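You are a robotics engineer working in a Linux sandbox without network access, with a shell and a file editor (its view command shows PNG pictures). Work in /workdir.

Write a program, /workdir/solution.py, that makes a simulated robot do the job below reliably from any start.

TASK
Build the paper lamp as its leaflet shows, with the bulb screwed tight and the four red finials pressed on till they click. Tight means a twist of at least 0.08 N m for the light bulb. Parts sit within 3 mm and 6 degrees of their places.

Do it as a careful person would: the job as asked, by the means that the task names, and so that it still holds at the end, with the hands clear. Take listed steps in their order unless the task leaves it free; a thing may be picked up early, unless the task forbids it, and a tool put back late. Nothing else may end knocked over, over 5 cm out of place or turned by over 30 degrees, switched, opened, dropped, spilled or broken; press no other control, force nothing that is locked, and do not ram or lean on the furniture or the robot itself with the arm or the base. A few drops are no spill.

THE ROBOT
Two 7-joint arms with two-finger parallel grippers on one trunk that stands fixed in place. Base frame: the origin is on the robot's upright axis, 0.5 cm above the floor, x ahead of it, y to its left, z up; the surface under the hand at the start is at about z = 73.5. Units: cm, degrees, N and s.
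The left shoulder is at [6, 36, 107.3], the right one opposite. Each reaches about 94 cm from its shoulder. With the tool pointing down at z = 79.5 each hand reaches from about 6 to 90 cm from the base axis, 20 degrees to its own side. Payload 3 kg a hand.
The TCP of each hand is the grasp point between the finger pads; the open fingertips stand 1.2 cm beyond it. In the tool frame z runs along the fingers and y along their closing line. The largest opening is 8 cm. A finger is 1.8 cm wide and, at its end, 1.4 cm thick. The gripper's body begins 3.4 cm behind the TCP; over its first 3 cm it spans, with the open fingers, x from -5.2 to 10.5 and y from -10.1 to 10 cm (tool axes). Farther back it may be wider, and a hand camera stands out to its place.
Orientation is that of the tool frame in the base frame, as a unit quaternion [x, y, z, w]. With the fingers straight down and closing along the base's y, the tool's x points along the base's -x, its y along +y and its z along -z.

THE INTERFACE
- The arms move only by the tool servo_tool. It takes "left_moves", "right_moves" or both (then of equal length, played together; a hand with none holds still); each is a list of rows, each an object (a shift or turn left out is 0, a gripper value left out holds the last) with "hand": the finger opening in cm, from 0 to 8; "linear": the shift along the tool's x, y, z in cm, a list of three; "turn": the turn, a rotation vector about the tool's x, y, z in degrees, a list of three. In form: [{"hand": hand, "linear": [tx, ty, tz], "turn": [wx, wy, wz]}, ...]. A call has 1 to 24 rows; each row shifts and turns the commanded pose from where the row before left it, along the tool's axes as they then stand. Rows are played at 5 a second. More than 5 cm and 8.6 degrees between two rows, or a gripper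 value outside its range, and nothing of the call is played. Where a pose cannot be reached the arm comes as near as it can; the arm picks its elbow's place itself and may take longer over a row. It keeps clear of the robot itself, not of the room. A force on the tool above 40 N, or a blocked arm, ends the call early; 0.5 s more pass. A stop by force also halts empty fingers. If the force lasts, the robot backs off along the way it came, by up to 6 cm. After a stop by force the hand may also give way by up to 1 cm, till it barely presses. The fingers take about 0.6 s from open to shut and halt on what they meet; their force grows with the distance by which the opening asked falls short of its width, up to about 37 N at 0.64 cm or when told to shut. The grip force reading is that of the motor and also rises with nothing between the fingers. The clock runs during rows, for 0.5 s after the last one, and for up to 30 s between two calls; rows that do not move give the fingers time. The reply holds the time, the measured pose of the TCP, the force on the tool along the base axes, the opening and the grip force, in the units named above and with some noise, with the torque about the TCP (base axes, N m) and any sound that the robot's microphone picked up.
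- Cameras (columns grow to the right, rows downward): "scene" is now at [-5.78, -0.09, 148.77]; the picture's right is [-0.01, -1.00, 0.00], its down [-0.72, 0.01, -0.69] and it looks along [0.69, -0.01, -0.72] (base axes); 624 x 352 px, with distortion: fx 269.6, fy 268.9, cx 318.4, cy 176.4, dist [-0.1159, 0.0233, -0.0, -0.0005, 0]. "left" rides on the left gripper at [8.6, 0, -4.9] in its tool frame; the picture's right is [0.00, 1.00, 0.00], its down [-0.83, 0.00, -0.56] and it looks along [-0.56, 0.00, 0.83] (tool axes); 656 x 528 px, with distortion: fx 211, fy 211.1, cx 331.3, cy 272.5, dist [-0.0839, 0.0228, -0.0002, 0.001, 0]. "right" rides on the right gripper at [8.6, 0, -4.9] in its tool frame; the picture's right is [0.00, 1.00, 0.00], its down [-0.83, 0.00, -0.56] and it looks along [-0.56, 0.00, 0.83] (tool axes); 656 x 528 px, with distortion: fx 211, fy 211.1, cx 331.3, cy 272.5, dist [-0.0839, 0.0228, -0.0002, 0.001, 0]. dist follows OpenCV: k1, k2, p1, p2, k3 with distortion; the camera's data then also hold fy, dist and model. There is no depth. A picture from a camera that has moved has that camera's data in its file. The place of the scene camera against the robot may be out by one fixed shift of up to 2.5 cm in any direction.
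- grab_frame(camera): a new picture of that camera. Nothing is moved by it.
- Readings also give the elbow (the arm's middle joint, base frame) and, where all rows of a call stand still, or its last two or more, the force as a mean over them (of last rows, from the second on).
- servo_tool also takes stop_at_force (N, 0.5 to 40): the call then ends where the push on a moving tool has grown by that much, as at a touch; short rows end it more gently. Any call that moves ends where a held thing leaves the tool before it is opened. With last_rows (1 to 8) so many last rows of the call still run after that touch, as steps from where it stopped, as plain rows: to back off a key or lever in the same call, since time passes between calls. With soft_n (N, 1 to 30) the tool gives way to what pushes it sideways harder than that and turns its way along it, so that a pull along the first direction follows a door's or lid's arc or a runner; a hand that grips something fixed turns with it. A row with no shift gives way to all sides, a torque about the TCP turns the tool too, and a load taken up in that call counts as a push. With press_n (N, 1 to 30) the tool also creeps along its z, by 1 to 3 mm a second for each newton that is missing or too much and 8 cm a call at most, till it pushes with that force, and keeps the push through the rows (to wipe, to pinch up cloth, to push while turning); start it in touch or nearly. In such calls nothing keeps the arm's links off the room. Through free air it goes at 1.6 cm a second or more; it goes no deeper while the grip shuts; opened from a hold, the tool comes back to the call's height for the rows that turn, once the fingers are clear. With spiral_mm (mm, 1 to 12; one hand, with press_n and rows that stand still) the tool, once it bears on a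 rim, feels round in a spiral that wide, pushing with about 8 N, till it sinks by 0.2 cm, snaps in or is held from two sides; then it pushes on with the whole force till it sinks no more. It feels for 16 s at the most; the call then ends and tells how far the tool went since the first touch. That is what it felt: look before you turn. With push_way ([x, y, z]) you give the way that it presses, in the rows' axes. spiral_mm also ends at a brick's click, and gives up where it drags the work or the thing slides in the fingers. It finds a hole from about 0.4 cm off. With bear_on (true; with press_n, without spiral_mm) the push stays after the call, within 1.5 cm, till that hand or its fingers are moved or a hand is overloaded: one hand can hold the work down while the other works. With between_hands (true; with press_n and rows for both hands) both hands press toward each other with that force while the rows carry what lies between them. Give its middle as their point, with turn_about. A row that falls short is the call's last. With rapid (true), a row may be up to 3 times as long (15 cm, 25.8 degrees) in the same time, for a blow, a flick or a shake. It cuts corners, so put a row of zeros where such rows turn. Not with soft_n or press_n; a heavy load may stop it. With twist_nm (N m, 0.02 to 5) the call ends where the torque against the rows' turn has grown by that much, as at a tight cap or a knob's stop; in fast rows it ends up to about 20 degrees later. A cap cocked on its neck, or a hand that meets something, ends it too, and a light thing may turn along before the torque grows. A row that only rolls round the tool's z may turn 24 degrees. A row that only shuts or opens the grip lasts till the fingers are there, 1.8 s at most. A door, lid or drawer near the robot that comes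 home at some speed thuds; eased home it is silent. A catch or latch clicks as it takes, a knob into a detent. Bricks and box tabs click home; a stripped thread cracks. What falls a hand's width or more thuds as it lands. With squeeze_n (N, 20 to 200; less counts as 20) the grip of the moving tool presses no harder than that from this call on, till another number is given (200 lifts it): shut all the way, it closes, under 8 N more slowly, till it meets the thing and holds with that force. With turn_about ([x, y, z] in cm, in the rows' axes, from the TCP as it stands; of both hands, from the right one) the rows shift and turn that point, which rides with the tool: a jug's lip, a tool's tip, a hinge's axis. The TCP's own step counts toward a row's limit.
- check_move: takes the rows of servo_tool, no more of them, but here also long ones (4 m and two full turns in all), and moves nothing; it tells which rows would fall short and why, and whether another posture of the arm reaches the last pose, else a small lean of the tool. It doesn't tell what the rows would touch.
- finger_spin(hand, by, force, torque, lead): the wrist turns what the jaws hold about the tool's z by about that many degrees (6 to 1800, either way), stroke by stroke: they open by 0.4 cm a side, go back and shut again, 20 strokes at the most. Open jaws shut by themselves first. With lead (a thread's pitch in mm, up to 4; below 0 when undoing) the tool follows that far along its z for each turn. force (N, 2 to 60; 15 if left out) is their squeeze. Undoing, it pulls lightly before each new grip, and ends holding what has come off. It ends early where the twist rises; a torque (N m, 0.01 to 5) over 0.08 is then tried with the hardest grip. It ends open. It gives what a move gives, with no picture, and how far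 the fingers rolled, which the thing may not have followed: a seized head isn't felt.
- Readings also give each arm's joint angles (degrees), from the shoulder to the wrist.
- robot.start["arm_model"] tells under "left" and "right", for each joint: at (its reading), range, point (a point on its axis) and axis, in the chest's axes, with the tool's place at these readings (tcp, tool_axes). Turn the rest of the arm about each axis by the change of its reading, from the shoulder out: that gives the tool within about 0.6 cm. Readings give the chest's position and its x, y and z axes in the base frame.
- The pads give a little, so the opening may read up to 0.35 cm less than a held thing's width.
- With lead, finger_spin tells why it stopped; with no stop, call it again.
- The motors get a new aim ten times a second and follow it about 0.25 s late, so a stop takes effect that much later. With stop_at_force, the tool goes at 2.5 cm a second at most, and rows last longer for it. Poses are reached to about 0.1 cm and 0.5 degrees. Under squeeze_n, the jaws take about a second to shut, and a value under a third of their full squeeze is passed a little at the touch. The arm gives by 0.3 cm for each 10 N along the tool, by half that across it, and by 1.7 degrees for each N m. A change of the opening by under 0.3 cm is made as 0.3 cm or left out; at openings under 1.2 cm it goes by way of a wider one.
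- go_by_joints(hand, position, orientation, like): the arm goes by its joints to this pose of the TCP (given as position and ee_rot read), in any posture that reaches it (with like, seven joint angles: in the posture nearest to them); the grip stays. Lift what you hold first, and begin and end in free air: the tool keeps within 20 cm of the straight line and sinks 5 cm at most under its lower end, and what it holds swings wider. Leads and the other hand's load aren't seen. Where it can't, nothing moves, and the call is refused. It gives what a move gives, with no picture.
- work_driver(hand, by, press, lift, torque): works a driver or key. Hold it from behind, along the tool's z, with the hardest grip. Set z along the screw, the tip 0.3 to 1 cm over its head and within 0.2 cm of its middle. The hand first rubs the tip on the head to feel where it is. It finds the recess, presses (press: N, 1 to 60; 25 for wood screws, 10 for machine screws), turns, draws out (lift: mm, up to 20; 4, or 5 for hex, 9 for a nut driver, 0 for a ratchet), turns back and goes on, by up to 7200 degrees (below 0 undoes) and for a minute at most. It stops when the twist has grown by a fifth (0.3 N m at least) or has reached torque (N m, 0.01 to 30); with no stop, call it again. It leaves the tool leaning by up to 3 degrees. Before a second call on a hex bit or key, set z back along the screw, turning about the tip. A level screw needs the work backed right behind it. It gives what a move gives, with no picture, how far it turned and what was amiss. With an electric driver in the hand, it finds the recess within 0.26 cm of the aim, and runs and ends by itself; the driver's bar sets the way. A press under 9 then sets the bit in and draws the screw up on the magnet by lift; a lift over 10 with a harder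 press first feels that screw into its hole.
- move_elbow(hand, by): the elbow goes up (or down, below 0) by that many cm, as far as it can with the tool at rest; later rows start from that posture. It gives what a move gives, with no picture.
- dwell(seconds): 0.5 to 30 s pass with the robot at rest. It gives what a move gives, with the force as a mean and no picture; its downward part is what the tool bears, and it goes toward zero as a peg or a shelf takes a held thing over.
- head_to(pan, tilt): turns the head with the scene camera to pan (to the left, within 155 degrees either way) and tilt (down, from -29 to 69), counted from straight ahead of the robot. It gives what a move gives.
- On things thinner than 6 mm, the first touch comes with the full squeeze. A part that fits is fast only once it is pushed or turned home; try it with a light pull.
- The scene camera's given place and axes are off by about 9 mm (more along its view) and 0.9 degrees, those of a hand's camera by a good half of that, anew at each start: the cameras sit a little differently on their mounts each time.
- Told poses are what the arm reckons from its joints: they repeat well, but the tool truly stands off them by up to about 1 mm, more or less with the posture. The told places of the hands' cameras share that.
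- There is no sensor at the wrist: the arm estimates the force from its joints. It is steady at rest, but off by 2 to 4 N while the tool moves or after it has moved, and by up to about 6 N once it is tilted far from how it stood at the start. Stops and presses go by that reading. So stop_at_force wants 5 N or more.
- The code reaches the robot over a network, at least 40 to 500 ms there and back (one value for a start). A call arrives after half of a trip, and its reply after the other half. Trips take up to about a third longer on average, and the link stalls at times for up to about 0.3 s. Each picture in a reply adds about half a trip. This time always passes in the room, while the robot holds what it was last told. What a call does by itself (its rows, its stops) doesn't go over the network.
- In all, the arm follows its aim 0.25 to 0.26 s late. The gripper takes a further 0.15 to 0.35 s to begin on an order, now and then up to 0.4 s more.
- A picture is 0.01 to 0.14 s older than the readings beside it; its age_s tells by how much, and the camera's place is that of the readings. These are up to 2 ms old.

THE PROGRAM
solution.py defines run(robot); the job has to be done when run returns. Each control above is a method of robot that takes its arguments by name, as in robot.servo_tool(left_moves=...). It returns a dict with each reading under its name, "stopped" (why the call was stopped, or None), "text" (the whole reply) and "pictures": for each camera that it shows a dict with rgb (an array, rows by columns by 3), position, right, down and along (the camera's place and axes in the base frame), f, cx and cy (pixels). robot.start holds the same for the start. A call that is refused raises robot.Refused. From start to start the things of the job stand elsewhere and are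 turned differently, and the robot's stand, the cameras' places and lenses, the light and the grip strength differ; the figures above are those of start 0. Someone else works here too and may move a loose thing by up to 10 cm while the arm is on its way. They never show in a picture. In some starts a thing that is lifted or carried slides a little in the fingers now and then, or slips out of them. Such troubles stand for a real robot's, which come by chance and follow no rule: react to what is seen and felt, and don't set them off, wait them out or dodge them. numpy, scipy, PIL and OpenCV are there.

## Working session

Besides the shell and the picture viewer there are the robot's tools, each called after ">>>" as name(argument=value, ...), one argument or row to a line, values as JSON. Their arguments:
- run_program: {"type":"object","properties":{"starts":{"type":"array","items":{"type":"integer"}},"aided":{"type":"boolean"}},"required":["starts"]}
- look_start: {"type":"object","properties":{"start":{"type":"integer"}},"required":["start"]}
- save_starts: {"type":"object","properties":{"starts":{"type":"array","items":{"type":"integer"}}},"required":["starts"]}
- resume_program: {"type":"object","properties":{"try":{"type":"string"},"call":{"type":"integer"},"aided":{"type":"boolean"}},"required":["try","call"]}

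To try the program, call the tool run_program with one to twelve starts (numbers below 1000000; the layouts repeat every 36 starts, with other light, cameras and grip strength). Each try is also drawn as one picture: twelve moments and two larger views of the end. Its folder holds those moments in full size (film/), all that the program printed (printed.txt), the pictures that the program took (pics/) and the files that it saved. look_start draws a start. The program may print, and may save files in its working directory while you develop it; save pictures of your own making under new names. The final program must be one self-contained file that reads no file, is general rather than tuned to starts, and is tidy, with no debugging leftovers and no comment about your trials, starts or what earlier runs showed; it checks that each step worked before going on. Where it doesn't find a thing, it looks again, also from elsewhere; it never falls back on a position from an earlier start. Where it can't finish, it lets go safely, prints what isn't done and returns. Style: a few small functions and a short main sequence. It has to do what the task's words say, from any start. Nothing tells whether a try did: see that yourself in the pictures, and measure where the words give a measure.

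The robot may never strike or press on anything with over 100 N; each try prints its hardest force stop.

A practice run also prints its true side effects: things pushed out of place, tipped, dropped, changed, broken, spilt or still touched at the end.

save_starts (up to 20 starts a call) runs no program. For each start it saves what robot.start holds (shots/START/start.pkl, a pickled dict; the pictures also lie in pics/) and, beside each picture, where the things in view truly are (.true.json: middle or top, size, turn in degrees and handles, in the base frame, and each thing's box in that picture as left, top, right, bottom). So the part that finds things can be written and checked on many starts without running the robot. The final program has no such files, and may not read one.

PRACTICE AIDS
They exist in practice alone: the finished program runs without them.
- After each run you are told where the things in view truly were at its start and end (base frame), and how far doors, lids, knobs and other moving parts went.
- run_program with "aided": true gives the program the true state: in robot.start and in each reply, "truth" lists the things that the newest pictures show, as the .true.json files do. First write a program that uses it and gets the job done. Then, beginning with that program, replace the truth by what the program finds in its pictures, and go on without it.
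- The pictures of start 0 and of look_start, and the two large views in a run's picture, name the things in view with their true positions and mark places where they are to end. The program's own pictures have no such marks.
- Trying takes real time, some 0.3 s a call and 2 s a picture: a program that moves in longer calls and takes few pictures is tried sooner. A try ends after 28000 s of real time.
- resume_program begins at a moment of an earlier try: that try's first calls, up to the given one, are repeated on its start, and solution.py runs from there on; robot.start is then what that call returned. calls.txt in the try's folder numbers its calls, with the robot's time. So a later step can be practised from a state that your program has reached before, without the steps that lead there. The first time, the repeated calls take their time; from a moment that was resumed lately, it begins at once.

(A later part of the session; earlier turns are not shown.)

View /workdir/dev/m.png

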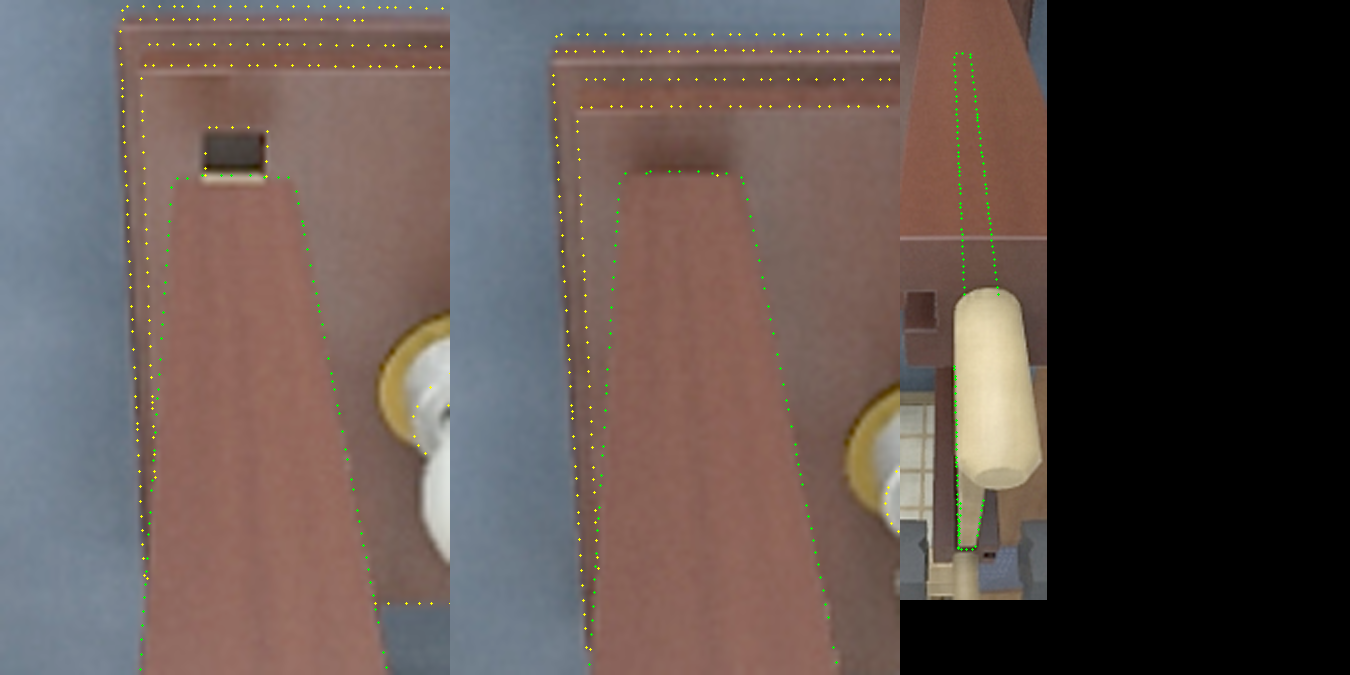

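```bash
cd /workdir && wc -l src/*.py && cat src/a_model.py src/b_arm.py
```

```text
  231 src/a_model.py
  120 src/b_arm.py
  201 src/c_plan.py
  217 src/d_see.py
   97 src/e_find.py
  117 src/f_handle.py
  983 total
"""Builds the paper lamp on its plinth: bulb, four posts, four panels, top frame, four finials.

Every thing has a known shape and a pose that is fitted to the hand cameras' pictures. The same
shapes tell which grasps and ways are clear. Poses are 4 x 4 matrices; units are cm and degrees.
"""
from collections import namedtuple
from copy import copy
from itertools import product

import cv2
import numpy as np
from numpy.linalg import inv, norm
from scipy.optimize import linear_sum_assignment
from scipy.spatial import KDTree
from scipy.spatial.transform import Rotation

RANDOM = np.random.default_rng(0)


class Trouble(Exception):
    """A step did not work."""


# ---------------------------------------------------------------- poses

def pose(x=0, y=0, z=0, yaw=0, pitch=0, roll=0):
    T = np.eye(4)
    T[:3, :3] = Rotation.from_euler("ZYX", [yaw, pitch, roll], degrees=True).as_matrix()
    T[:3, 3] = x, y, z
    return T


def apply(T, points):
    return np.asarray(points) @ T[..., :3, :3].swapaxes(-1, -2) + T[..., None, :3, 3]


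def raised(T, height):
    T = T.copy()
    T[..., 2, 3] += height
    return T


def between(a, b, share):
    change = inv(a) @ b
    part = pose(*share * change[:3, 3])
    part[:3, :3] = Rotation.from_rotvec(share * turn_of(change), degrees=True).as_matrix()
    return a @ part


def turn_of(T):
    return Rotation.from_matrix(T[:3, :3]).as_rotvec(degrees=True)


def unit(v):
    return v / (norm(v, axis=-1, keepdims=True) + 1e-12)


def dot(a, b):
    return (a * b).sum(-1)


DOWN = pose(pitch=180)
QUARTERS = [pose(yaw=a) for a in (0, 90, 180, 270)]


# ---------------------------------------------------------------- shapes

class Shape:
    """Boxes that block and hide; sharp edges (point, direction, weight); round skin (point, normal)."""

    def __init__(self):
        self.boxes, self.edges, self.skin = [], np.zeros((0, 7)), np.zeros((0, 6))

    def solid(self, half_x, half_y, low, high, x=0, y=0):
        self.boxes.append(np.array([[x - half_x, y - half_y, low], [x + half_x, y + half_y, high]]))
        return self

    def line(self, a, b):
        way = np.subtract(b, a)
        steps = np.linspace(0, 1, 2 * int(norm(way) / 0.2) + 3)[1::2, None]
        weight = min(1, 3 / norm(way))
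        self.edges = np.r_[self.edges, np.c_[a + steps * way, 0 * steps + [*unit(way), weight]]]

    def outline(self, corners, *levels):
        for a, b in zip(corners, np.roll(corners, 1, 0)):
            for z in levels:
                self.line([*a, z], [*b, z])
            if len(levels) > 1:
                self.line([*a, levels[0]], [*a, levels[1]])
        return self

    def box(self, half_x, half_y, low, high, x=0, y=0):
        self.outline(rectangle(half_x, half_y, x, y), low, high)
        return self.solid(half_x, half_y, low, high, x, y)

    def turned(self, heights, radii):
        slants = np.arctan2(-np.diff(radii), np.diff(heights))
        knots = np.c_[np.repeat(radii, 2)[1:-1], np.repeat(heights, 2)[1:-1], np.repeat(slants, 2)]
        r, z, slant = np.concatenate([np.linspace(a, b, int(norm(b - a) / 0.08) + 1, endpoint=False)
                                      for a, b in zip(knots, knots[1:])]).T
        out, up = np.cos(slant), np.sin(slant)
        self.skin = np.concatenate([np.c_[x * r, y * r, z, x * out, y * out, up] for x, y in circle(1, count=72)])
        return self

    def cloud(self, gap):
        """Points all over the boxes, at most gap apart."""
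        axes = [[np.linspace(a, b, int((b - a) / gap) + 2) for a, b in box.T] for box in self.boxes]
        return np.array([p for box, grid in zip(self.boxes, axes) for p in product(*grid)
                         if (p == box).any()])


def rectangle(half_x, half_y, x=0, y=0):
    return np.array([[1, 1], [-1, 1], [-1, -1], [1, -1]]) * [half_x, half_y] + [x, y]


def circle(radius, x=0, y=0, count=32):
    angles = np.arange(count) * 2 * np.pi / count
    return np.c_[x + radius * np.cos(angles), y + radius * np.sin(angles)]


def fingers(opening):
    shape = Shape()
    for side in (1, -1):
        shape.solid(0.9, 0.7, -0.6, 1.2, y=side * (opening / 2 + 0.7))
        shape.solid(1.05, 1.3, -3.7, -1.2, y=side * (opening / 2 + 1.3))
    return shape


def kit_shapes():
    board = Shape().box(17, 38, TABLE, 0).box(2.4, 12.4, 0, 1.5, 11.5, 23.7)
    board.box(0.7, 10.95, 0, 1.6, 2.5, -24.9).box(0.7, 10.95, 0, 1.6, 9.5, -24.9)
    board.solid(1.8, 1.8, 0, 1.6, -5, 13.5).outline(circle(1.8, -5, 13.5), 1.6)
    plinth = Shape().box(9, 9, 0, 1.36).box(8.4, 8.4, 1.36, 3.2).solid(1.5, 1.5, 3.2, 5.16)
    plinth.outline(circle(0.87), 5.16).outline(circle(1.62), 5.16)
    frame = Shape().outline(rectangle(7.8, 7.8), 0, 1.4).outline(rectangle(4.6, 4.6), 0, 1.4)
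    for x, y in rectangle(PITCH, PITCH):
        plinth.outline(rectangle(0.735, 0.735, x, y), 3.2)
        frame.outline(circle(0.52, x, y), 1.4)
    for side in (PITCH, -PITCH):
        frame.solid(1.6, 7.8, 0, 1.4, x=side).solid(7.8, 1.6, 0, 1.4, y=side)
    groove = [[1.2, -1.2], [1.2, -0.38], [1.2, 0.38]]
    post = Shape().box(0.7, 0.7, 0, 1.4).solid(1.2, 1.2, 1.4, 16.4).solid(0.4, 0.4, 16.4, 18.9)
    post.outline([[-1.2, -1.2], *groove, [1.2, 1.2], *np.flip(groove)], 1.4, 16.4)
    post.turned([16.4, 18.6, 18.9], [0.45, 0.45, 0.27])
    bulb = Shape().solid(0.8, 0.8, 0, 3.2).solid(1.5, 1.5, 3.2, 6.3)
    bulb.turned([0, 0.15, 1.75, 1.85, 2.8, 4, 4.7, 5.5, 6.23, 6.58],
                [0, 0.7, 0.75, 0.85, 1.12, 1.75, 1.84, 1.72, 1.17, 0])
    finial = Shape().solid(1, 1, 0, 2.4)
    finial.turned([0, 0, 1.4, 1.7, 2, 2.25, 2.42, 2.5], [1, 1.1, 1.1, 1.04, 0.88, 0.64, 0.36, 0])
    leaflet = Shape().outline(rectangle(14.85, 21, x=14.85), 0)
    for x in np.arange(1.5, 30, 3):
        leaflet.solid(1.6, 21.5, -1, 0, x=x)
    return dict(board=board, plinth=plinth, frame=frame, post=post, bulb=bulb, finial=finial,
                panel=Shape().box(5.45, 0.3, 0, 14.9), leaflet=leaflet,
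                wall=Shape().solid(70, 5, 0, 100, y=WALL + 5))


def grasps(points, yaws, leans):
    """Tool poses in a part's frame, set back so that leaning fingertips reach no lower."""
    return np.array([pose(*p, yaw, lean) @ DOWN for p, yaw, lean in product(points, yaws, leans)])


TABLE = -0.9    # the table's top, from the board's top
WALL = 59       # the wall on the left, from the board's middle
PITCH = 6.2     # from the lamp's middle to a post's, along either side
SHAPES = kit_shapes()
HAND = (Shape().solid(2.3, 10.4, -7, -3.6).solid(3.2, 10.4, -11, -7).solid(1.1, 1.7, -8, -4.4, x=-4.1)
        .solid(4.5, 9, -20, -11.5))
HAND_POINTS = np.r_[HAND.cloud(2), Shape().solid(1.8, 2.2, -9, -4.1, x=9.3).cloud(2)]
LEANS = range(-60, 61, 10)
ROUND = range(0, 360, 15)

# A part's origin is the end that goes in first. Each seat lists its equivalent poses on the plinth;
# the part enters it over the last `depth` cm.
Kind = namedtuple("Kind", "width squeeze depth grasps seats")
KINDS = dict(
    bulb=Kind(3.6, 20, 0.8, grasps([(0, 0, 4.75)], ROUND, range(-105, 106, 5)),
              [[pose(z=4.45, yaw=a) for a in ROUND]]),
    post=Kind(2.4, 200, 1.4, grasps([(0, 0, 15.7)], (0, 90, 180, 270), LEANS),
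              [[q @ pose(-PITCH, -PITCH, 1.8)] for q in QUARTERS]),
    panel=Kind(0.55, 200, 15, grasps([(x, 0, 14.1) for x in (0, -1.5, 1.5, -3, 3)], (0, 180), LEANS),
               [[q @ pose(0, PITCH, 3.2, a) for a in (0, 180)] for q in QUARTERS]),
    frame=Kind(3.2, 200, 2.5, np.concatenate([q @ grasps([(0, PITCH, 1.4), (0, PITCH, 1.7)], (0, 180), LEANS)
                                         for q in QUARTERS]),
               [[raised(q, 18.2) for q in QUARTERS]]),
    finial=Kind(2.2, 200, 1.1, grasps([(0, 0, 1.45), (0, 0, 1.7)], ROUND, LEANS),
                [[q @ pose(PITCH, PITCH, 19.6, a) for a in ROUND[::2]] for q in QUARTERS]))
RACKS = dict(post=[pose(11.5, 14.4 + 6.2 * i, 0.1) for i in range(4)],
             panel=[pose(6, -16.5 - 5.6 * i) for i in range(4)])


class Thing:
    """A shape, or a place for one, that rides on a base: the board, the plinth, a hand or none."""

    def __init__(self, name, local, base=None):
        self.name, self.shape, self.local, self.base = name, SHAPES[name], local, base
        self.seat = None

    @property
    def T(self):
        return self.base.T @ self.local if self.base else self.local

    def put(self, T, base=None):
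        self.local, self.base = inv(base.T) @ T if base else T, base

    def pivot(self):
        """The frame in which its pose is corrected: the hand's, or a level one at its middle."""
        if isinstance(self.base, Arm):
            return self.base.T
        across = self.T[:3, 1]
        middle = apply(self.T, [[0, 0, 4.75 * (self.name == "bulb")]])[0]
        return pose(*middle, np.degrees(np.arctan2(-across[0], across[1])))


class World:
    """The arms, and the things as they were last seen."""

    def __init__(self, robot):
        reading = dict(robot.start)
        self.arms = [Arm(robot, reading, "left", 1), Arm(robot, reading, "right", -1)]
        self.board, self.plinth = Thing("board", pose(60, 0, 75)), Thing("plinth", pose(60, 0, 75))
        self.things = [self.board, Thing("wall", pose(), self.board)]
        self.things += [Thing(name, T, self.board) for name in RACKS for T in RACKS[name]]

    def named(self, name):
        return [thing for thing in self.things if thing.name == name]

    def on_board(self, T):
        return (inv(self.board.T) @ T)[..., :3, 3]


# ---------------------------------------------------------------- arms

UPPER_ARM, FOREARM = 32.7, 39.3


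class Arm:
    def __init__(self, robot, reading, name, side):
        self.robot, self.reading, self.name, self.side = robot, reading, name, side
        self.shoulder = np.array([6, 36 * side, 107.3])
        self.load, self.opening, self.parked = None, self.width, False
        self.aim, self.readings = self.T, 1
        self.told_mount = inv(self.T) @ camera_pose(reading["pictures"][name])
        self.mount = self.told_mount

    @property
    def T(self):
        T = pose(*self.reading[self.name + "_position"])
        T[:3, :3] = Rotation.from_quat(self.reading[self.name + "_ee_rot"]).as_matrix()
        return T

    @property
    def width(self):
        return self.reading[self.name + "_grip_width"]

    @property
    def joints(self):
        return self.reading[self.name + "_joint angles"]

    def wrist(self, position, axis):
        """Where the wrist is for a tool, and the way to it from the tool's axis."""
        hub = position - 20.7 * axis
        back = self.shoulder - hub
        inward = unit(back - dot(back, axis)[..., None] * axis)
        return hub + 8.8 * inward, inward

    def posture(self, T):
        """Position, pointing axis and last joint's angle: what changes evenly in a move."""
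        inward = self.wrist(T[..., :3, 3], T[..., :3, 2])[1]
        roll = self.side * np.degrees(np.arctan2(dot(inward, T[..., :3, 1]), dot(inward, T[..., :3, 0])))
        return np.concatenate([T[..., :3, 3], T[..., :3, 2], ((roll + 225) % 360 - 225)[..., None]], -1)

    def tool(self, posture):
        position, axis = posture[..., :3], unit(posture[..., 3:6])
        inward, roll = self.wrist(position, axis)[1], np.radians(self.side * posture[..., 6:])
        x = np.cos(roll) * inward - np.sin(roll) * np.cross(axis, inward)
        T = np.tile(np.eye(4), (*x.shape[:-1], 1, 1))
        T[..., :3, :] = np.stack([x, np.cross(axis, x), axis, position], -1)
        return T

    def strain(self, T):
        """Grows to 1 where the arm is stretched or its last joint is at an end."""
        stretch = norm(self.wrist(T[..., :3, 3], T[..., :3, 2])[0] - self.shoulder, axis=-1)
        return np.maximum((stretch - 61.5) / 10, (abs(self.posture(T)[..., 6] + 45) - 98) / 60)

    def forearm(self, T):
        """Points under the wrist and the forearm, and round the elbow when that points up."""
        wrist, inward = self.wrist(T[..., :3, 3], T[..., :3, 2])
        out = wrist - self.shoulder
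        ways = np.stack([-unit(out), np.cross(T[..., :3, 2], inward)], -2)
        under = wrist[..., None, :] + list(product(range(-4, 30, 3), range(-9, 10, 3))) @ ways - [0, 0, 5]
        span = norm(out, axis=-1, keepdims=True)
        along = ((span ** 2 + UPPER_ARM ** 2 - FOREARM ** 2) / (2 * span)).clip(-UPPER_ARM, UPPER_ARM)
        up = unit([0, 0, 1] - out * out[..., 2:] / span ** 2)
        elbow = self.shoulder + along * unit(out) + np.sqrt(UPPER_ARM ** 2 - along ** 2) * up
        return np.concatenate([under, elbow[..., None, :] + np.c_[circle(9, count=12), [0] * 12]], -2)

    def tips(self):
        """Points on the fingers and on what they hold, in the tool's frame."""
        points = fingers(self.opening).cloud(1)
        return np.r_[points, apply(self.load.local, self.load.shape.cloud(1.5))] if self.load else points

    def call(self, control, **arguments):
        """Rows go on from the commanded pose; this keeps track of it, averaging over the readings."""
        reply = getattr(self.robot, control)(**arguments)
        self.reading.update(reply)
        miss = inv(self.aim) @ self.T
        followed = not reply["stopped"] and norm(miss[:3, 3]) < 0.3 and norm(turn_of(miss)) < 1.2
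        self.readings = min(self.readings + 1, 5) if followed and control == "servo_tool" else 1
        self.aim = between(self.aim, self.T, 1 / self.readings)
        return reply

    def play(self, poses, **options):
        """One row for each pose."""
        for start in range(0, len(poses), 24):
            rows = []
            for T in poses[start:start + 24]:
                change, self.aim = inv(self.aim) @ T, T
                rows.append(dict(linear=change[:3, 3].tolist(), turn=turn_of(change).tolist()))
            reply = self.call("servo_tool", **{self.name + "_moves": rows}, **options)
            if reply["stopped"] or not np.allclose(self.aim, T, atol=[0.005] * 3 + [0.2]):
                break
        return reply

    def move(self, *poses, step=4.6, **options):
        """Goes straight from pose to pose, in rows of at most step cm."""
        path = []
        for a, b in zip((self.aim, *poses), poses):
            count = int(max(norm((b - a)[:3, 3]) / step, norm(turn_of(inv(a) @ b)) / 8.2)) + 1
            path += [between(a, b, (i + 1) / count) for i in range(count)]
        return self.play(path + path[-1:], **options)

    def grip(self, opening, squeeze=200):
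        self.call("servo_tool", **{self.name + "_moves": [dict(hand=opening)]}, squeeze_n=squeeze)
        self.opening = self.width

    def look(self):
        """A new view. Its camera pose also tells the tool's pose, more finely than the readings."""
        picture = self.robot.grab_frame(camera=self.name)["pictures"][self.name]
        T = camera_pose(picture) @ inv(self.told_mount)
        self.reading[self.name + "_position"] = T[:3, 3]
        self.reading[self.name + "_ee_rot"] = Rotation.from_matrix(T[:3, :3]).as_quat()
        return View(self, picture)


def camera_pose(picture):
    T = np.eye(4)
    T[:3] = np.transpose([picture[key] for key in ("right", "down", "along", "position")])
    return T
```

```bash
cd /workdir && cat src/c_plan.py src/d_see.py
```

```text
# ---------------------------------------------------------------- planning

class Relief:
    """The heights of all things but one, to tell where a hand has room."""
    CELL, CORNER, SIZE = 0.2, np.array([0, -90]), np.array([650, 900])

    def __init__(self, world, without=None):
        self.heights = np.full(self.SIZE, world.board.T[2, 3] + TABLE, np.float32)
        self.widened = {}
        boxes = [apply(thing.T, list(product(*box.T)))
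                 for thing in world.things if thing is not without for box in thing.shape.boxes]
        for corners in sorted(boxes, key=lambda c: c[:, 2].max()):
            hull = cv2.convexHull(np.stack(self.cells(corners)[::-1], 1))
            cv2.fillConvexPoly(self.heights, hull, corners[:, 2].max())

    def cells(self, points):
        return tuple(np.clip((points[..., i] - self.CORNER[i]) / self.CELL + 0.5, 0, self.SIZE[i] - 1)
                     .astype(np.int32) for i in (0, 1))

    def depth(self, points, margin):
        """How far a set of points has to rise to clear everything within margin of it."""
        size = 2 * round(margin / self.CELL) + 1
        if size not in self.widened:
            disc = cv2.getStructuringElement(cv2.MORPH_ELLIPSE, (size, size))
            self.widened[size] = cv2.dilate(self.heights, disc)
        return (self.widened[size][self.cells(points)] - points[..., 2]).max(-1)

    def rise(self, arm, T, tips, margin):
        """The same for tool poses T: for the tips (fingers and load), the hand and the forearm."""
        return np.max([self.depth(apply(T, tips), margin),
                       self.depth(apply(T, HAND_POINTS), margin + 0.4),
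                       self.depth(arm.forearm(T), CLEAR)], 0)

    def above(self, arm, T, tips, least=0):
        """The tool poses straight over T from which it is safe to travel."""
        return raised(T, np.maximum(self.rise(arm, T, tips, CLEAR) + HEADROOM + 0.05, least))


CLEAR, HEADROOM = 1.6, 0.8    # room kept beside and under a travelling hand
PLAY = 1.6                    # how much wider than a part the fingers open
OVERLAP = 20                  # how far a hand may go into the other's half of the board


def route(world, arm, goal):
    """Tool poses from here to straight over the goal, round whatever is in the way."""
    relief, tips = Relief(world, arm.load), arm.tips()
    first, last = (arm.posture(relief.above(arm, T, tips)) for T in (arm.T, goal))
    tries = [np.array([first, last])]
    for size in np.linspace(2, 30, 400):
        vias = np.array([first, last])
        vias += RANDOM.uniform(0, 1, (2, 1)) ** 3 * (vias[::-1] - vias)
        vias[:, :3] += size * RANDOM.uniform([-1, -0.6, -0.2], [0.2, 0.6, 1], (2, 3))
        tries.append(np.array([first, *vias, last]))
    rows = lambda path: abs(np.diff(path, axis=0) / [4, 4, 4, 0.14, 0.14, 0.14, 8]).max(1)
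    for path in sorted(tries, key=lambda path: rows(path).sum() + len(path)):
        legs = [arm.tool(np.linspace(a, b, 4 * int(n) + 5))
                for a, b, n in zip(path, path[1:], rows(path))]
        if all((arm.strain(leg[1:]) < 1).all() and (relief.rise(arm, leg, tips, CLEAR) < -HEADROOM).all()
               for leg in legs):
            return [legs[0][0]] + [T for leg in legs for T in leg[::4]]
    raise Trouble(f"the {arm.name} hand has no clear way")


def follow(arm, poses):
    if arm.move(*poses)["stopped"] or norm(arm.T[:3, 3] - poses[-1][:3, 3]) > 1.5:
        raise Trouble(f"the {arm.name} hand was stopped on its way")


def easy_pose(world, arm, T):
    """A pose like T that the arm reaches with ease, clear of the trunk and of all things."""
    postures = np.tile(arm.posture(T), (500, 1))
    postures[:, :2] += np.linspace(0, 40, 500)[:, None] * unit(RANDOM.normal(size=(500, 2)))
    postures[:, 6] = postures[:, 6].clip(-190, 100)
    poses = Relief(world, arm.load).above(arm, arm.tool(postures), arm.tips())
    easy = (arm.strain(poses) < 0.8) & (apply(poses, [[0, 0, -20]])[:, 0, 0] > 32)
    easy &= arm.side * world.on_board(poses)[:, 1] > -OVERLAP
    if not easy.any():
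        raise Trouble(f"the {arm.name} hand has no room there")
    return poses[easy.argmax()]


def park(world, arm):
    """Takes a hand to its end of the board and sets its elbow upright."""
    T = easy_pose(world, arm, world.board.T @ pose(-2, 42 * arm.side, 32, 90 * arm.side) @ DOWN)
    follow(arm, route(world, arm, T))
    _, lift, twist, bend, _, tilt, _ = arm.joints
    if abs(twist) > 10:
        way = T[:2, 3] - arm.shoulder[:2]
        heading = -arm.side * np.degrees(np.arctan2(way[1], way[0]))
        arm.call("go_by_joints", hand=arm.name, position=T[:3, 3].tolist(),
                 orientation=Rotation.from_matrix(T[:3, :3]).as_quat().tolist(),
                 like=[heading, lift, 0, bend, 0, tilt, arm.posture(T)[6]])
    arm.parked = True


def travel(world, arm, goal):
    """Takes the hand to the clear place over the goal, with the other hand out of its way."""
    for other in world.arms:
        if other is not arm and not other.parked:
            park(world, other)
    if abs(arm.joints[2]) > 25 and not arm.load:
        park(world, arm)
    arm.parked = False
    follow(arm, route(world, arm, goal))


def overlook(world, arm, T):
    travel(world, arm, easy_pose(world, arm, T @ DOWN))
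    return arm.look()


def efforts(world, part, places):
    """How awkward it is to hold the part, by arm, place and grasp; infinite where it cannot be."""
    kind, relief = KINDS[part.name], Relief(world, part)
    tips, body = fingers(kind.width + PLAY).cloud(1), part.shape.cloud(1.5)
    inside = apply(inv(kind.grasps), part.shape.cloud(0.6))
    fits = ~np.any([((inside > low) & (inside < high)).all(2).any(1) for low, high in HAND.boxes], 0)
    costs = np.full((2, len(places), len(kind.grasps)), np.inf)
    for (a, arm), (p, place) in product(enumerate(world.arms), enumerate(places)):
        T = place.T @ kind.grasps
        allowed = arm.side * world.on_board(place.T)[1] > -OVERLAP
        some = np.flatnonzero(allowed & fits & (T[:, 2, 2] < -0.45) & (arm.strain(T) < 1))
        T = T[some]
        lift = relief.depth(apply(place.T, body), CLEAR) + HEADROOM
        strain = arm.strain(relief.above(arm, T, tips, lift))
        cost = 6 * (1 + T[:, 2, 2]) + 4 * abs(T[:, 2, 1]) + 2 * strain.clip(0) ** 4
        cost += 1.5 * (relief.rise(arm, T, tips, 0.8) > -0.1)
        costs[a, p, some] = np.where((relief.rise(arm, T, tips, 0.2) < -0.1) & (strain < 0.96), cost, np.inf)
    return costs + 0.1 * norm(kind.grasps[:, :3, 3], axis=1)


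def vacant(world, place):
    return all(norm(thing.T[:3, 3] - place.T[:3, 3]) > 2
               for thing in world.named(place.name) if thing is not place)


def rests(world, part):
    """Places where the part can be put down, to be taken up in another way or by the other hand."""
    if part.name in RACKS:
        holders = [(T, world.board) for T in RACKS[part.name]]
        holders += [(seat[0], world.plinth) for seat in KINDS[part.name].seats]
        turns = QUARTERS if part.name == "post" else QUARTERS[::2]
        places = [Thing(part.name, T @ turn, base) for (T, base), turn in product(holders, turns)]
        return [place for place in places if vacant(world, place)]
    relief, places = Relief(world, part), []
    for x, y, yaw in RANDOM.uniform([-11, -32, 0], [10, 32, 360], (300, 3)):
        place = Thing(part.name, pose(x, y, 0, yaw) @ LYING[part.name], world.board)
        underside = apply(place.T, part.shape.cloud(2))
        underside[:, 2] = world.board.T[2, 3] + 0.1
        if relief.depth(underside, 3) < 0:
            places.append(place)
    return places[:40]


LYING = dict(bulb=pose(z=1.83, pitch=76.5) @ pose(z=-4.75), frame=pose(), finial=pose())
Step = namedtuple("Step", "cost arm part grasp place")


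def first_steps(world, part, goals, stops):
    """For each group of goals, the first step of the easiest way there, direct or by the stops."""
    places = [part] + stops + [place for group in goals for place in group]
    costs = efforts(world, part, places)
    hops = np.array([(costs[:, [i]] + costs).min((0, 2)) for i in range(1 + len(stops))]) + 8
    steps = []
    for group in goals:
        togo = np.array([0 if place in group else np.inf for place in places])
        for _ in range(2):
            togo[1:len(hops)] = (hops[1:] + togo).min(1)
        p = np.argmin(hops[0] + togo)
        a, g = np.unravel_index(np.argmin(costs[:, 0] + costs[:, p]), costs[:, 0].shape)
        steps.append(Step(min(hops[0, p] + togo[p], NEVER), world.arms[a], part,
                          KINDS[part.name].grasps[g], places[p]))
    return steps


NEVER = 1000


def free_seats(world, name):
    taken = [thing.seat for thing in world.named(name)]
    groups = []
    for number, seat in enumerate(KINDS[name].seats):
        if number not in taken:
            groups.append([Thing(name, T, world.plinth) for T in seat])
            for place in groups[-1]:
                place.seat = number
    return groups


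def next_step(world, parts):
    """Shares the free seats out among like parts, and begins with the farthest seat."""
    goals = free_seats(world, parts[0].name)
    for relay in (False, True):
        table = [first_steps(world, part, goals, rests(world, part) if relay else []) for part in parts]
        pairs = zip(*linear_sum_assignment([[step.cost for step in row] for row in table]))
        steps = [table[i][j] for i, j in pairs if table[i][j].cost < NEVER]
        if len(steps) == len(parts) or relay and steps:
            return max(steps, key=lambda step: (step.place.seat is None, step.place.T[0, 3]))
    raise Trouble(f"no hand can bring a {parts[0].name} to its seat")


# ---------------------------------------------------------------- seeing

class View:
    def __init__(self, arm, picture):
        self.arm, self.tool, self.picture = arm, arm.T, picture
        self.own_boxes = HAND.boxes + [box + [[-0.3], [0.3]] for box in fingers(arm.width).boxes]
        self.rgb = cv2.GaussianBlur(np.float32(picture["rgb"]), (0, 0), 0.7)
        slope = (cv2.Sobel(self.rgb, -1, 1, 0) + 1j * cv2.Sobel(self.rgb, -1, 0, 1)) / 8
        doubled = (slope ** 2).sum(2)
        doubled /= np.sqrt(abs(doubled) + 1e-6)
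        self.edges = np.dstack([doubled.real, doubled.imag]) / (2 + 1.5 * np.percentile(abs(doubled), 25))

    @property
    def T(self):
        return self.tool @ self.arm.mount

    def pixels(self, points):
        x, y, z = np.moveaxis(apply(inv(self.T), points), -1, 0)
        x, y = (x / z.clip(0.1)).clip(-3, 3), (y / z.clip(0.1)).clip(-3, 3)
        k1, k2, p1, p2, _ = self.picture["dist"]
        r = x * x + y * y
        bend = 1 + k1 * r + k2 * r * r + 2 * p1 * y + 2 * p2 * x
        return np.stack([self.picture["f"] * (x * bend + p2 * r) + self.picture["cx"],
                         self.picture["fy"] * (y * bend + p1 * r) + self.picture["cy"]], -1)

    def sees(self, points, things):
        """Which points are in the picture and hidden by none of the things, nor by the hand."""
        pixels = self.pixels(points)
        seen = ((pixels > 4) & (pixels < np.array(self.rgb.shape[1::-1]) - 5)).all(1)
        for T, boxes in [(self.tool, self.own_boxes)] + [(t.T, t.shape.boxes) for t in things]:
            eye = apply(inv(T), self.T[None, :3, 3]).T
            reach = 1 / (apply(inv(T), points[seen]).T.copy() - eye + 1e-9)
            clear = True
            for low, high in boxes:
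                a, b = (low[:, None] + 0.03 - eye) * reach, (high[:, None] - 0.03 - eye) * reach
                enter, leave = np.minimum(a, b).max(0), np.maximum(a, b).min(0)
                clear = clear & ((enter > leave) | (leave < 0) | (leave > 1))
            seen[seen] = clear
        return seen

    def contours(self, group, things):
        """Points of the group at which the picture should show an edge, its normals, and weights.

        Edges that run close beside others blur into them and count for little.
        """
        found = []
        for thing in group:
            skin = thing.shape.skin
            sight = unit(skin[:, :3] - apply(inv(thing.T), self.T[None, :3, 3]))
            rim = abs(dot(sight, skin[:, 3:])) < 0.05
            lines = np.r_[thing.shape.edges,
                          np.c_[skin[rim, :3], np.cross(sight[rim], skin[rim, 3:]), np.ones(rim.sum())]]
            found.append(np.c_[apply(thing.T, lines[:, :3]), lines[:, 3:6] @ thing.T[:3, :3].T, lines[:, 6]])
        lines = np.concatenate(found)
        points, ways, weights = np.split(lines[self.sees(lines[:, :3], things)], [3, 6], 1)
        pixels = self.pixels(points)
        normals = unit(self.pixels(points + 0.01 * ways) - pixels)[:, ::-1] * [1, -1]
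        pairs = i, j = KDTree(pixels).query_pairs(4.5, output_type="ndarray").T
        beside = norm(np.cross(points[i] - points[j], ways[i]), axis=1) > 0.3
        weights[pairs[:, beside & (abs(dot(normals[i], normals[j])) > 0.85)]] *= 0.1
        some = np.unique(pixels // 3 @ [1, 1000], return_index=True)[1]
        return points[some], normals[some], weights[some]

    def profiles(self, points, normals):
        """How strong an edge runs across each normal, at each of the OFFSETS from its point."""
        places = np.float32(self.pixels(points)[:, None] + OFFSETS[:, None] * normals[:, None])
        edges = cv2.remap(self.edges, places, None, cv2.INTER_CUBIC) if len(points) else places
        return dot(edges, np.c_[normals ** 2 @ [1, -1], 2 * normals.prod(1)][:, None]).clip(0)

    def colours(self, points):
        """The logarithms of red, green and blue at a grid of points."""
        return np.log(cv2.remap(self.rgb, np.float32(self.pixels(points)), None, cv2.INTER_LINEAR) + 3)

    def shows(self, name, points):
        """Where, on a grid of points, the picture has the colour of such a thing."""
        colour = self.colours(points)
        red, blue = colour[..., 0] - colour[..., 1], colour[..., 2] - colour[..., 1]
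        return COLOURS[name](red, blue) if name in COLOURS else blue - red < 0.08


COLOURS = dict(board=lambda red, blue: blue - red > 0.1,
               bulb=lambda red, blue: (abs(red) < 0.13) & (blue > -0.22) & (blue - red < 0.13),
               finial=lambda red, blue: red > 0.62,
               leaflet=lambda red, blue: red < 0.62)
OFFSETS = np.arange(-24, 24.1, 0.5)    # pixels


def peaks(profiles):
    """The edges in the profiles: how sure each is (0 to 1), and its exact offset."""
    before, after = np.roll(profiles, 1, 1), np.roll(profiles, -1, 1)
    sure = profiles ** 4 / (profiles ** 4 + 1) * ((profiles >= before) & (profiles > after))
    sure[:, [0, -1]] = 0
    before, after = np.roll(profiles, 2, 1), np.roll(profiles, -2, 1)
    return sure, OFFSETS + (0.5 * (after - before) / (2 * profiles - before - after).clip(1e-3)).clip(-1, 1)


def coarse_change(slopes, sure):
    """Tries random changes, ever closer round the best, for the one that meets the most edges."""
    some = RANDOM.permutation(len(slopes))[:600]
    slopes, sure, best = slopes[some], sure[some], np.zeros((1, slopes.shape[1]))
    for scale in (1.2, 0.5, 0.25, 0.12, 0.06):
        tries = np.r_[best, RANDOM.choice(best, 1500) + RANDOM.normal(0, scale, (1500, slopes.shape[1]))]
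        width = 1.5 + 0.4 * scale * np.median(norm(slopes, axis=1))
        near = np.max([np.roll(sure, k, 1) * np.exp(-(k / width) ** 2) for k in range(-12, 13)], 0)
        index = (2 * (tries @ slopes.T - OFFSETS[0]) + 0.5).clip(0, len(OFFSETS) - 1).astype(int)
        score = near[np.arange(len(near)), index].mean(1) - 0.004 * dot(tries, tries)
        best = tries[np.argsort(-score)[:12]]
    return best[0]


def fine_change(slopes, sure, offsets, expected, so_far):
    """Least squares on the edges nearest to those expected, and the share of points on an edge."""
    rows = np.arange(len(slopes))
    for window in (2, 2, 1.5, 1.2, 1, 1):
        weights = sure / (1 + ((offsets - expected[:, None]) / window) ** 2) ** 2
        nearest = weights.argmax(1)
        weighted = slopes.T * weights[rows, nearest]
        change = np.linalg.solve(weighted @ slopes + np.eye(len(so_far)),
                                 weighted @ offsets[rows, nearest] - so_far)
        expected = slopes @ change
    return change, weights[rows, nearest].mean()


def fit(world, thing, views, spread, mount_spread=(0,) * 6):
    """Moves a thing, with what rides on it, onto the edges in the views; tells how well they agree.

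    The spread says how far x, y, z, yaw, pitch and roll may be off. With a mount spread, the place
    of the views' camera on its hand is corrected as well.
    """
    group = [thing] + [t for t in world.things if t.base is thing]
    spreads, so_far, arm = np.r_[spread, mount_spread], np.zeros(12), views[0].arm
    about = lambda frame, change: frame @ pose(*change) @ inv(frame)
    pivot = thing.pivot()
    hiding = [t for t in world.things if t is not thing] + [thing] * bool(len(thing.shape.edges))
    for turn in range(3):
        seen = []
        for view in views:
            points, normals, weights = view.contours(group, hiding)
            nudges = np.array([about(view.T, -d[6:]) @ about(pivot, d[:6]) for d in np.diag(spreads) / 100])
            slopes = 100 * dot(view.pixels(apply(nudges, points)) - view.pixels(points), normals).T
            if len(points) > 5:
                sure, offsets = peaks(view.profiles(points, normals))
                seen.append((slopes, sure * weights, offsets, weights))
        if not seen:
            return 0
        together = [np.concatenate(column) for column in zip(*seen)]
        expected = [0 * slopes[:, 0] if turn else slopes @ coarse_change(slopes, sure / weights.mean())
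                    for slopes, sure, _, weights in (seen if any(mount_spread) else [together])]
        change, agreement = fine_change(*together[:3], np.concatenate(expected), so_far)
        so_far += change
        thing.put(about(pivot, change[:6] * spread) @ thing.T, thing.base)
        arm.mount = arm.mount @ pose(*change[6:] * mount_spread)
    return agreement / together[3].mean()


def match(world, thing, views, spread):
    """Fits a thing, and tells from 0 to 1 how well both its edges and its colour agree."""
    agreement = fit(world, thing, views, spread)
    core = apply(thing.T, [0.4 * np.array(corner) + 0.6 * box.mean(0)
                           for box in thing.shape.boxes for corner in product(*box.T)])
    others = [t for t in world.things if t is not thing]
    right = np.concatenate([view.shows(thing.name, core[None])[0, view.sees(core, others)] for view in views])
    return agreement * (right.sum() + 0.5) / (len(right) + 0.5)


def best_match(world, thing, guesses, views, spread):
    """Fits from each guess and keeps the best result that is not in another thing's place."""
    results = [(0, thing.T)]
    for T in guesses:
        thing.put(T, thing.base)
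        results.append((match(world, thing, views, spread) * vacant(world, thing), thing.T))
    score, T = max(results, key=lambda result: result[0])
    thing.put(T, thing.base)
    return score


def sightings(world, thing, views, yaws):
    """Poses on the work surface at which the views show the thing's colour and outline, best first."""
    cell, lying = 0.4, LYING.get(thing.name, pose())
    boxes = [apply(lying, list(product(*box.T))) for box in thing.shape.boxes]
    grid = np.dstack(np.mgrid[-40:40:cell, -64:64:cell])
    points = apply(world.board.T, np.dstack([grid, np.full(grid.shape[:2], np.mean(boxes, (0, 1))[2])]))
    region = np.ones(grid.shape[:2], bool)
    if thing is not world.board:
        region = (abs(grid - [4, 0]) < [23, 52]).all(2)
        region &= Relief(world, thing).depth(points[:, :, None], 0.2) < 0
    votes, counts = np.zeros((2, *region.shape), np.float32)
    others = [t for t in world.things if t not in (thing, world.board) and t.base is not thing]
    for view in views:
        seen = region.copy()
        seen[region] = view.sees(points[region], others)
        votes += seen * (2.0 * view.shows(thing.name, points) - 1)
        counts += seen
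    if thing.name not in COLOURS:    # wood is as brown as the table round the board
        votes *= (abs(grid) < [17, 38]).all(2)
    scores = np.array([cv2.filter2D(votes / (counts + 0.5), -1, footprint(boxes, yaw, cell),
                                    borderType=cv2.BORDER_CONSTANT) for yaw in yaws])
    best, turn, found = scores.max(0), scores.argmax(0), []
    while best.max() > 0.4 * scores.max() > 0 and len(found) < 4:
        at = np.unravel_index(best.argmax(), best.shape)
        z = 0 if thing is world.board or (abs(grid[at]) < (17.3, 38.3)).all() else TABLE
        found.append(world.board.T @ pose(*grid[at], z, yaws[turn[at]]) @ lying)
        best[norm(grid - grid[at], axis=2) < np.abs(boxes).max()] = 0
    return found


def footprint(boxes, yaw, cell):
    """A filter for the top view of the boxes: it adds up to 1 within them, and to -0.5 round them."""
    corners = apply(pose(yaw=yaw), boxes)[..., 1::-1] / cell
    half = int(abs(corners).max()) + 6
    inside = np.zeros((2 * half + 1,) * 2, np.float32)
    for box in corners:
        cv2.fillConvexPoly(inside, cv2.convexHull(np.int32(box + half + 0.5)), 1)
    around = cv2.dilate(inside, np.ones((9, 9))) - cv2.dilate(inside, np.ones((3, 3)))
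    return inside / inside.sum() - 0.5 * around / around.sum()
```

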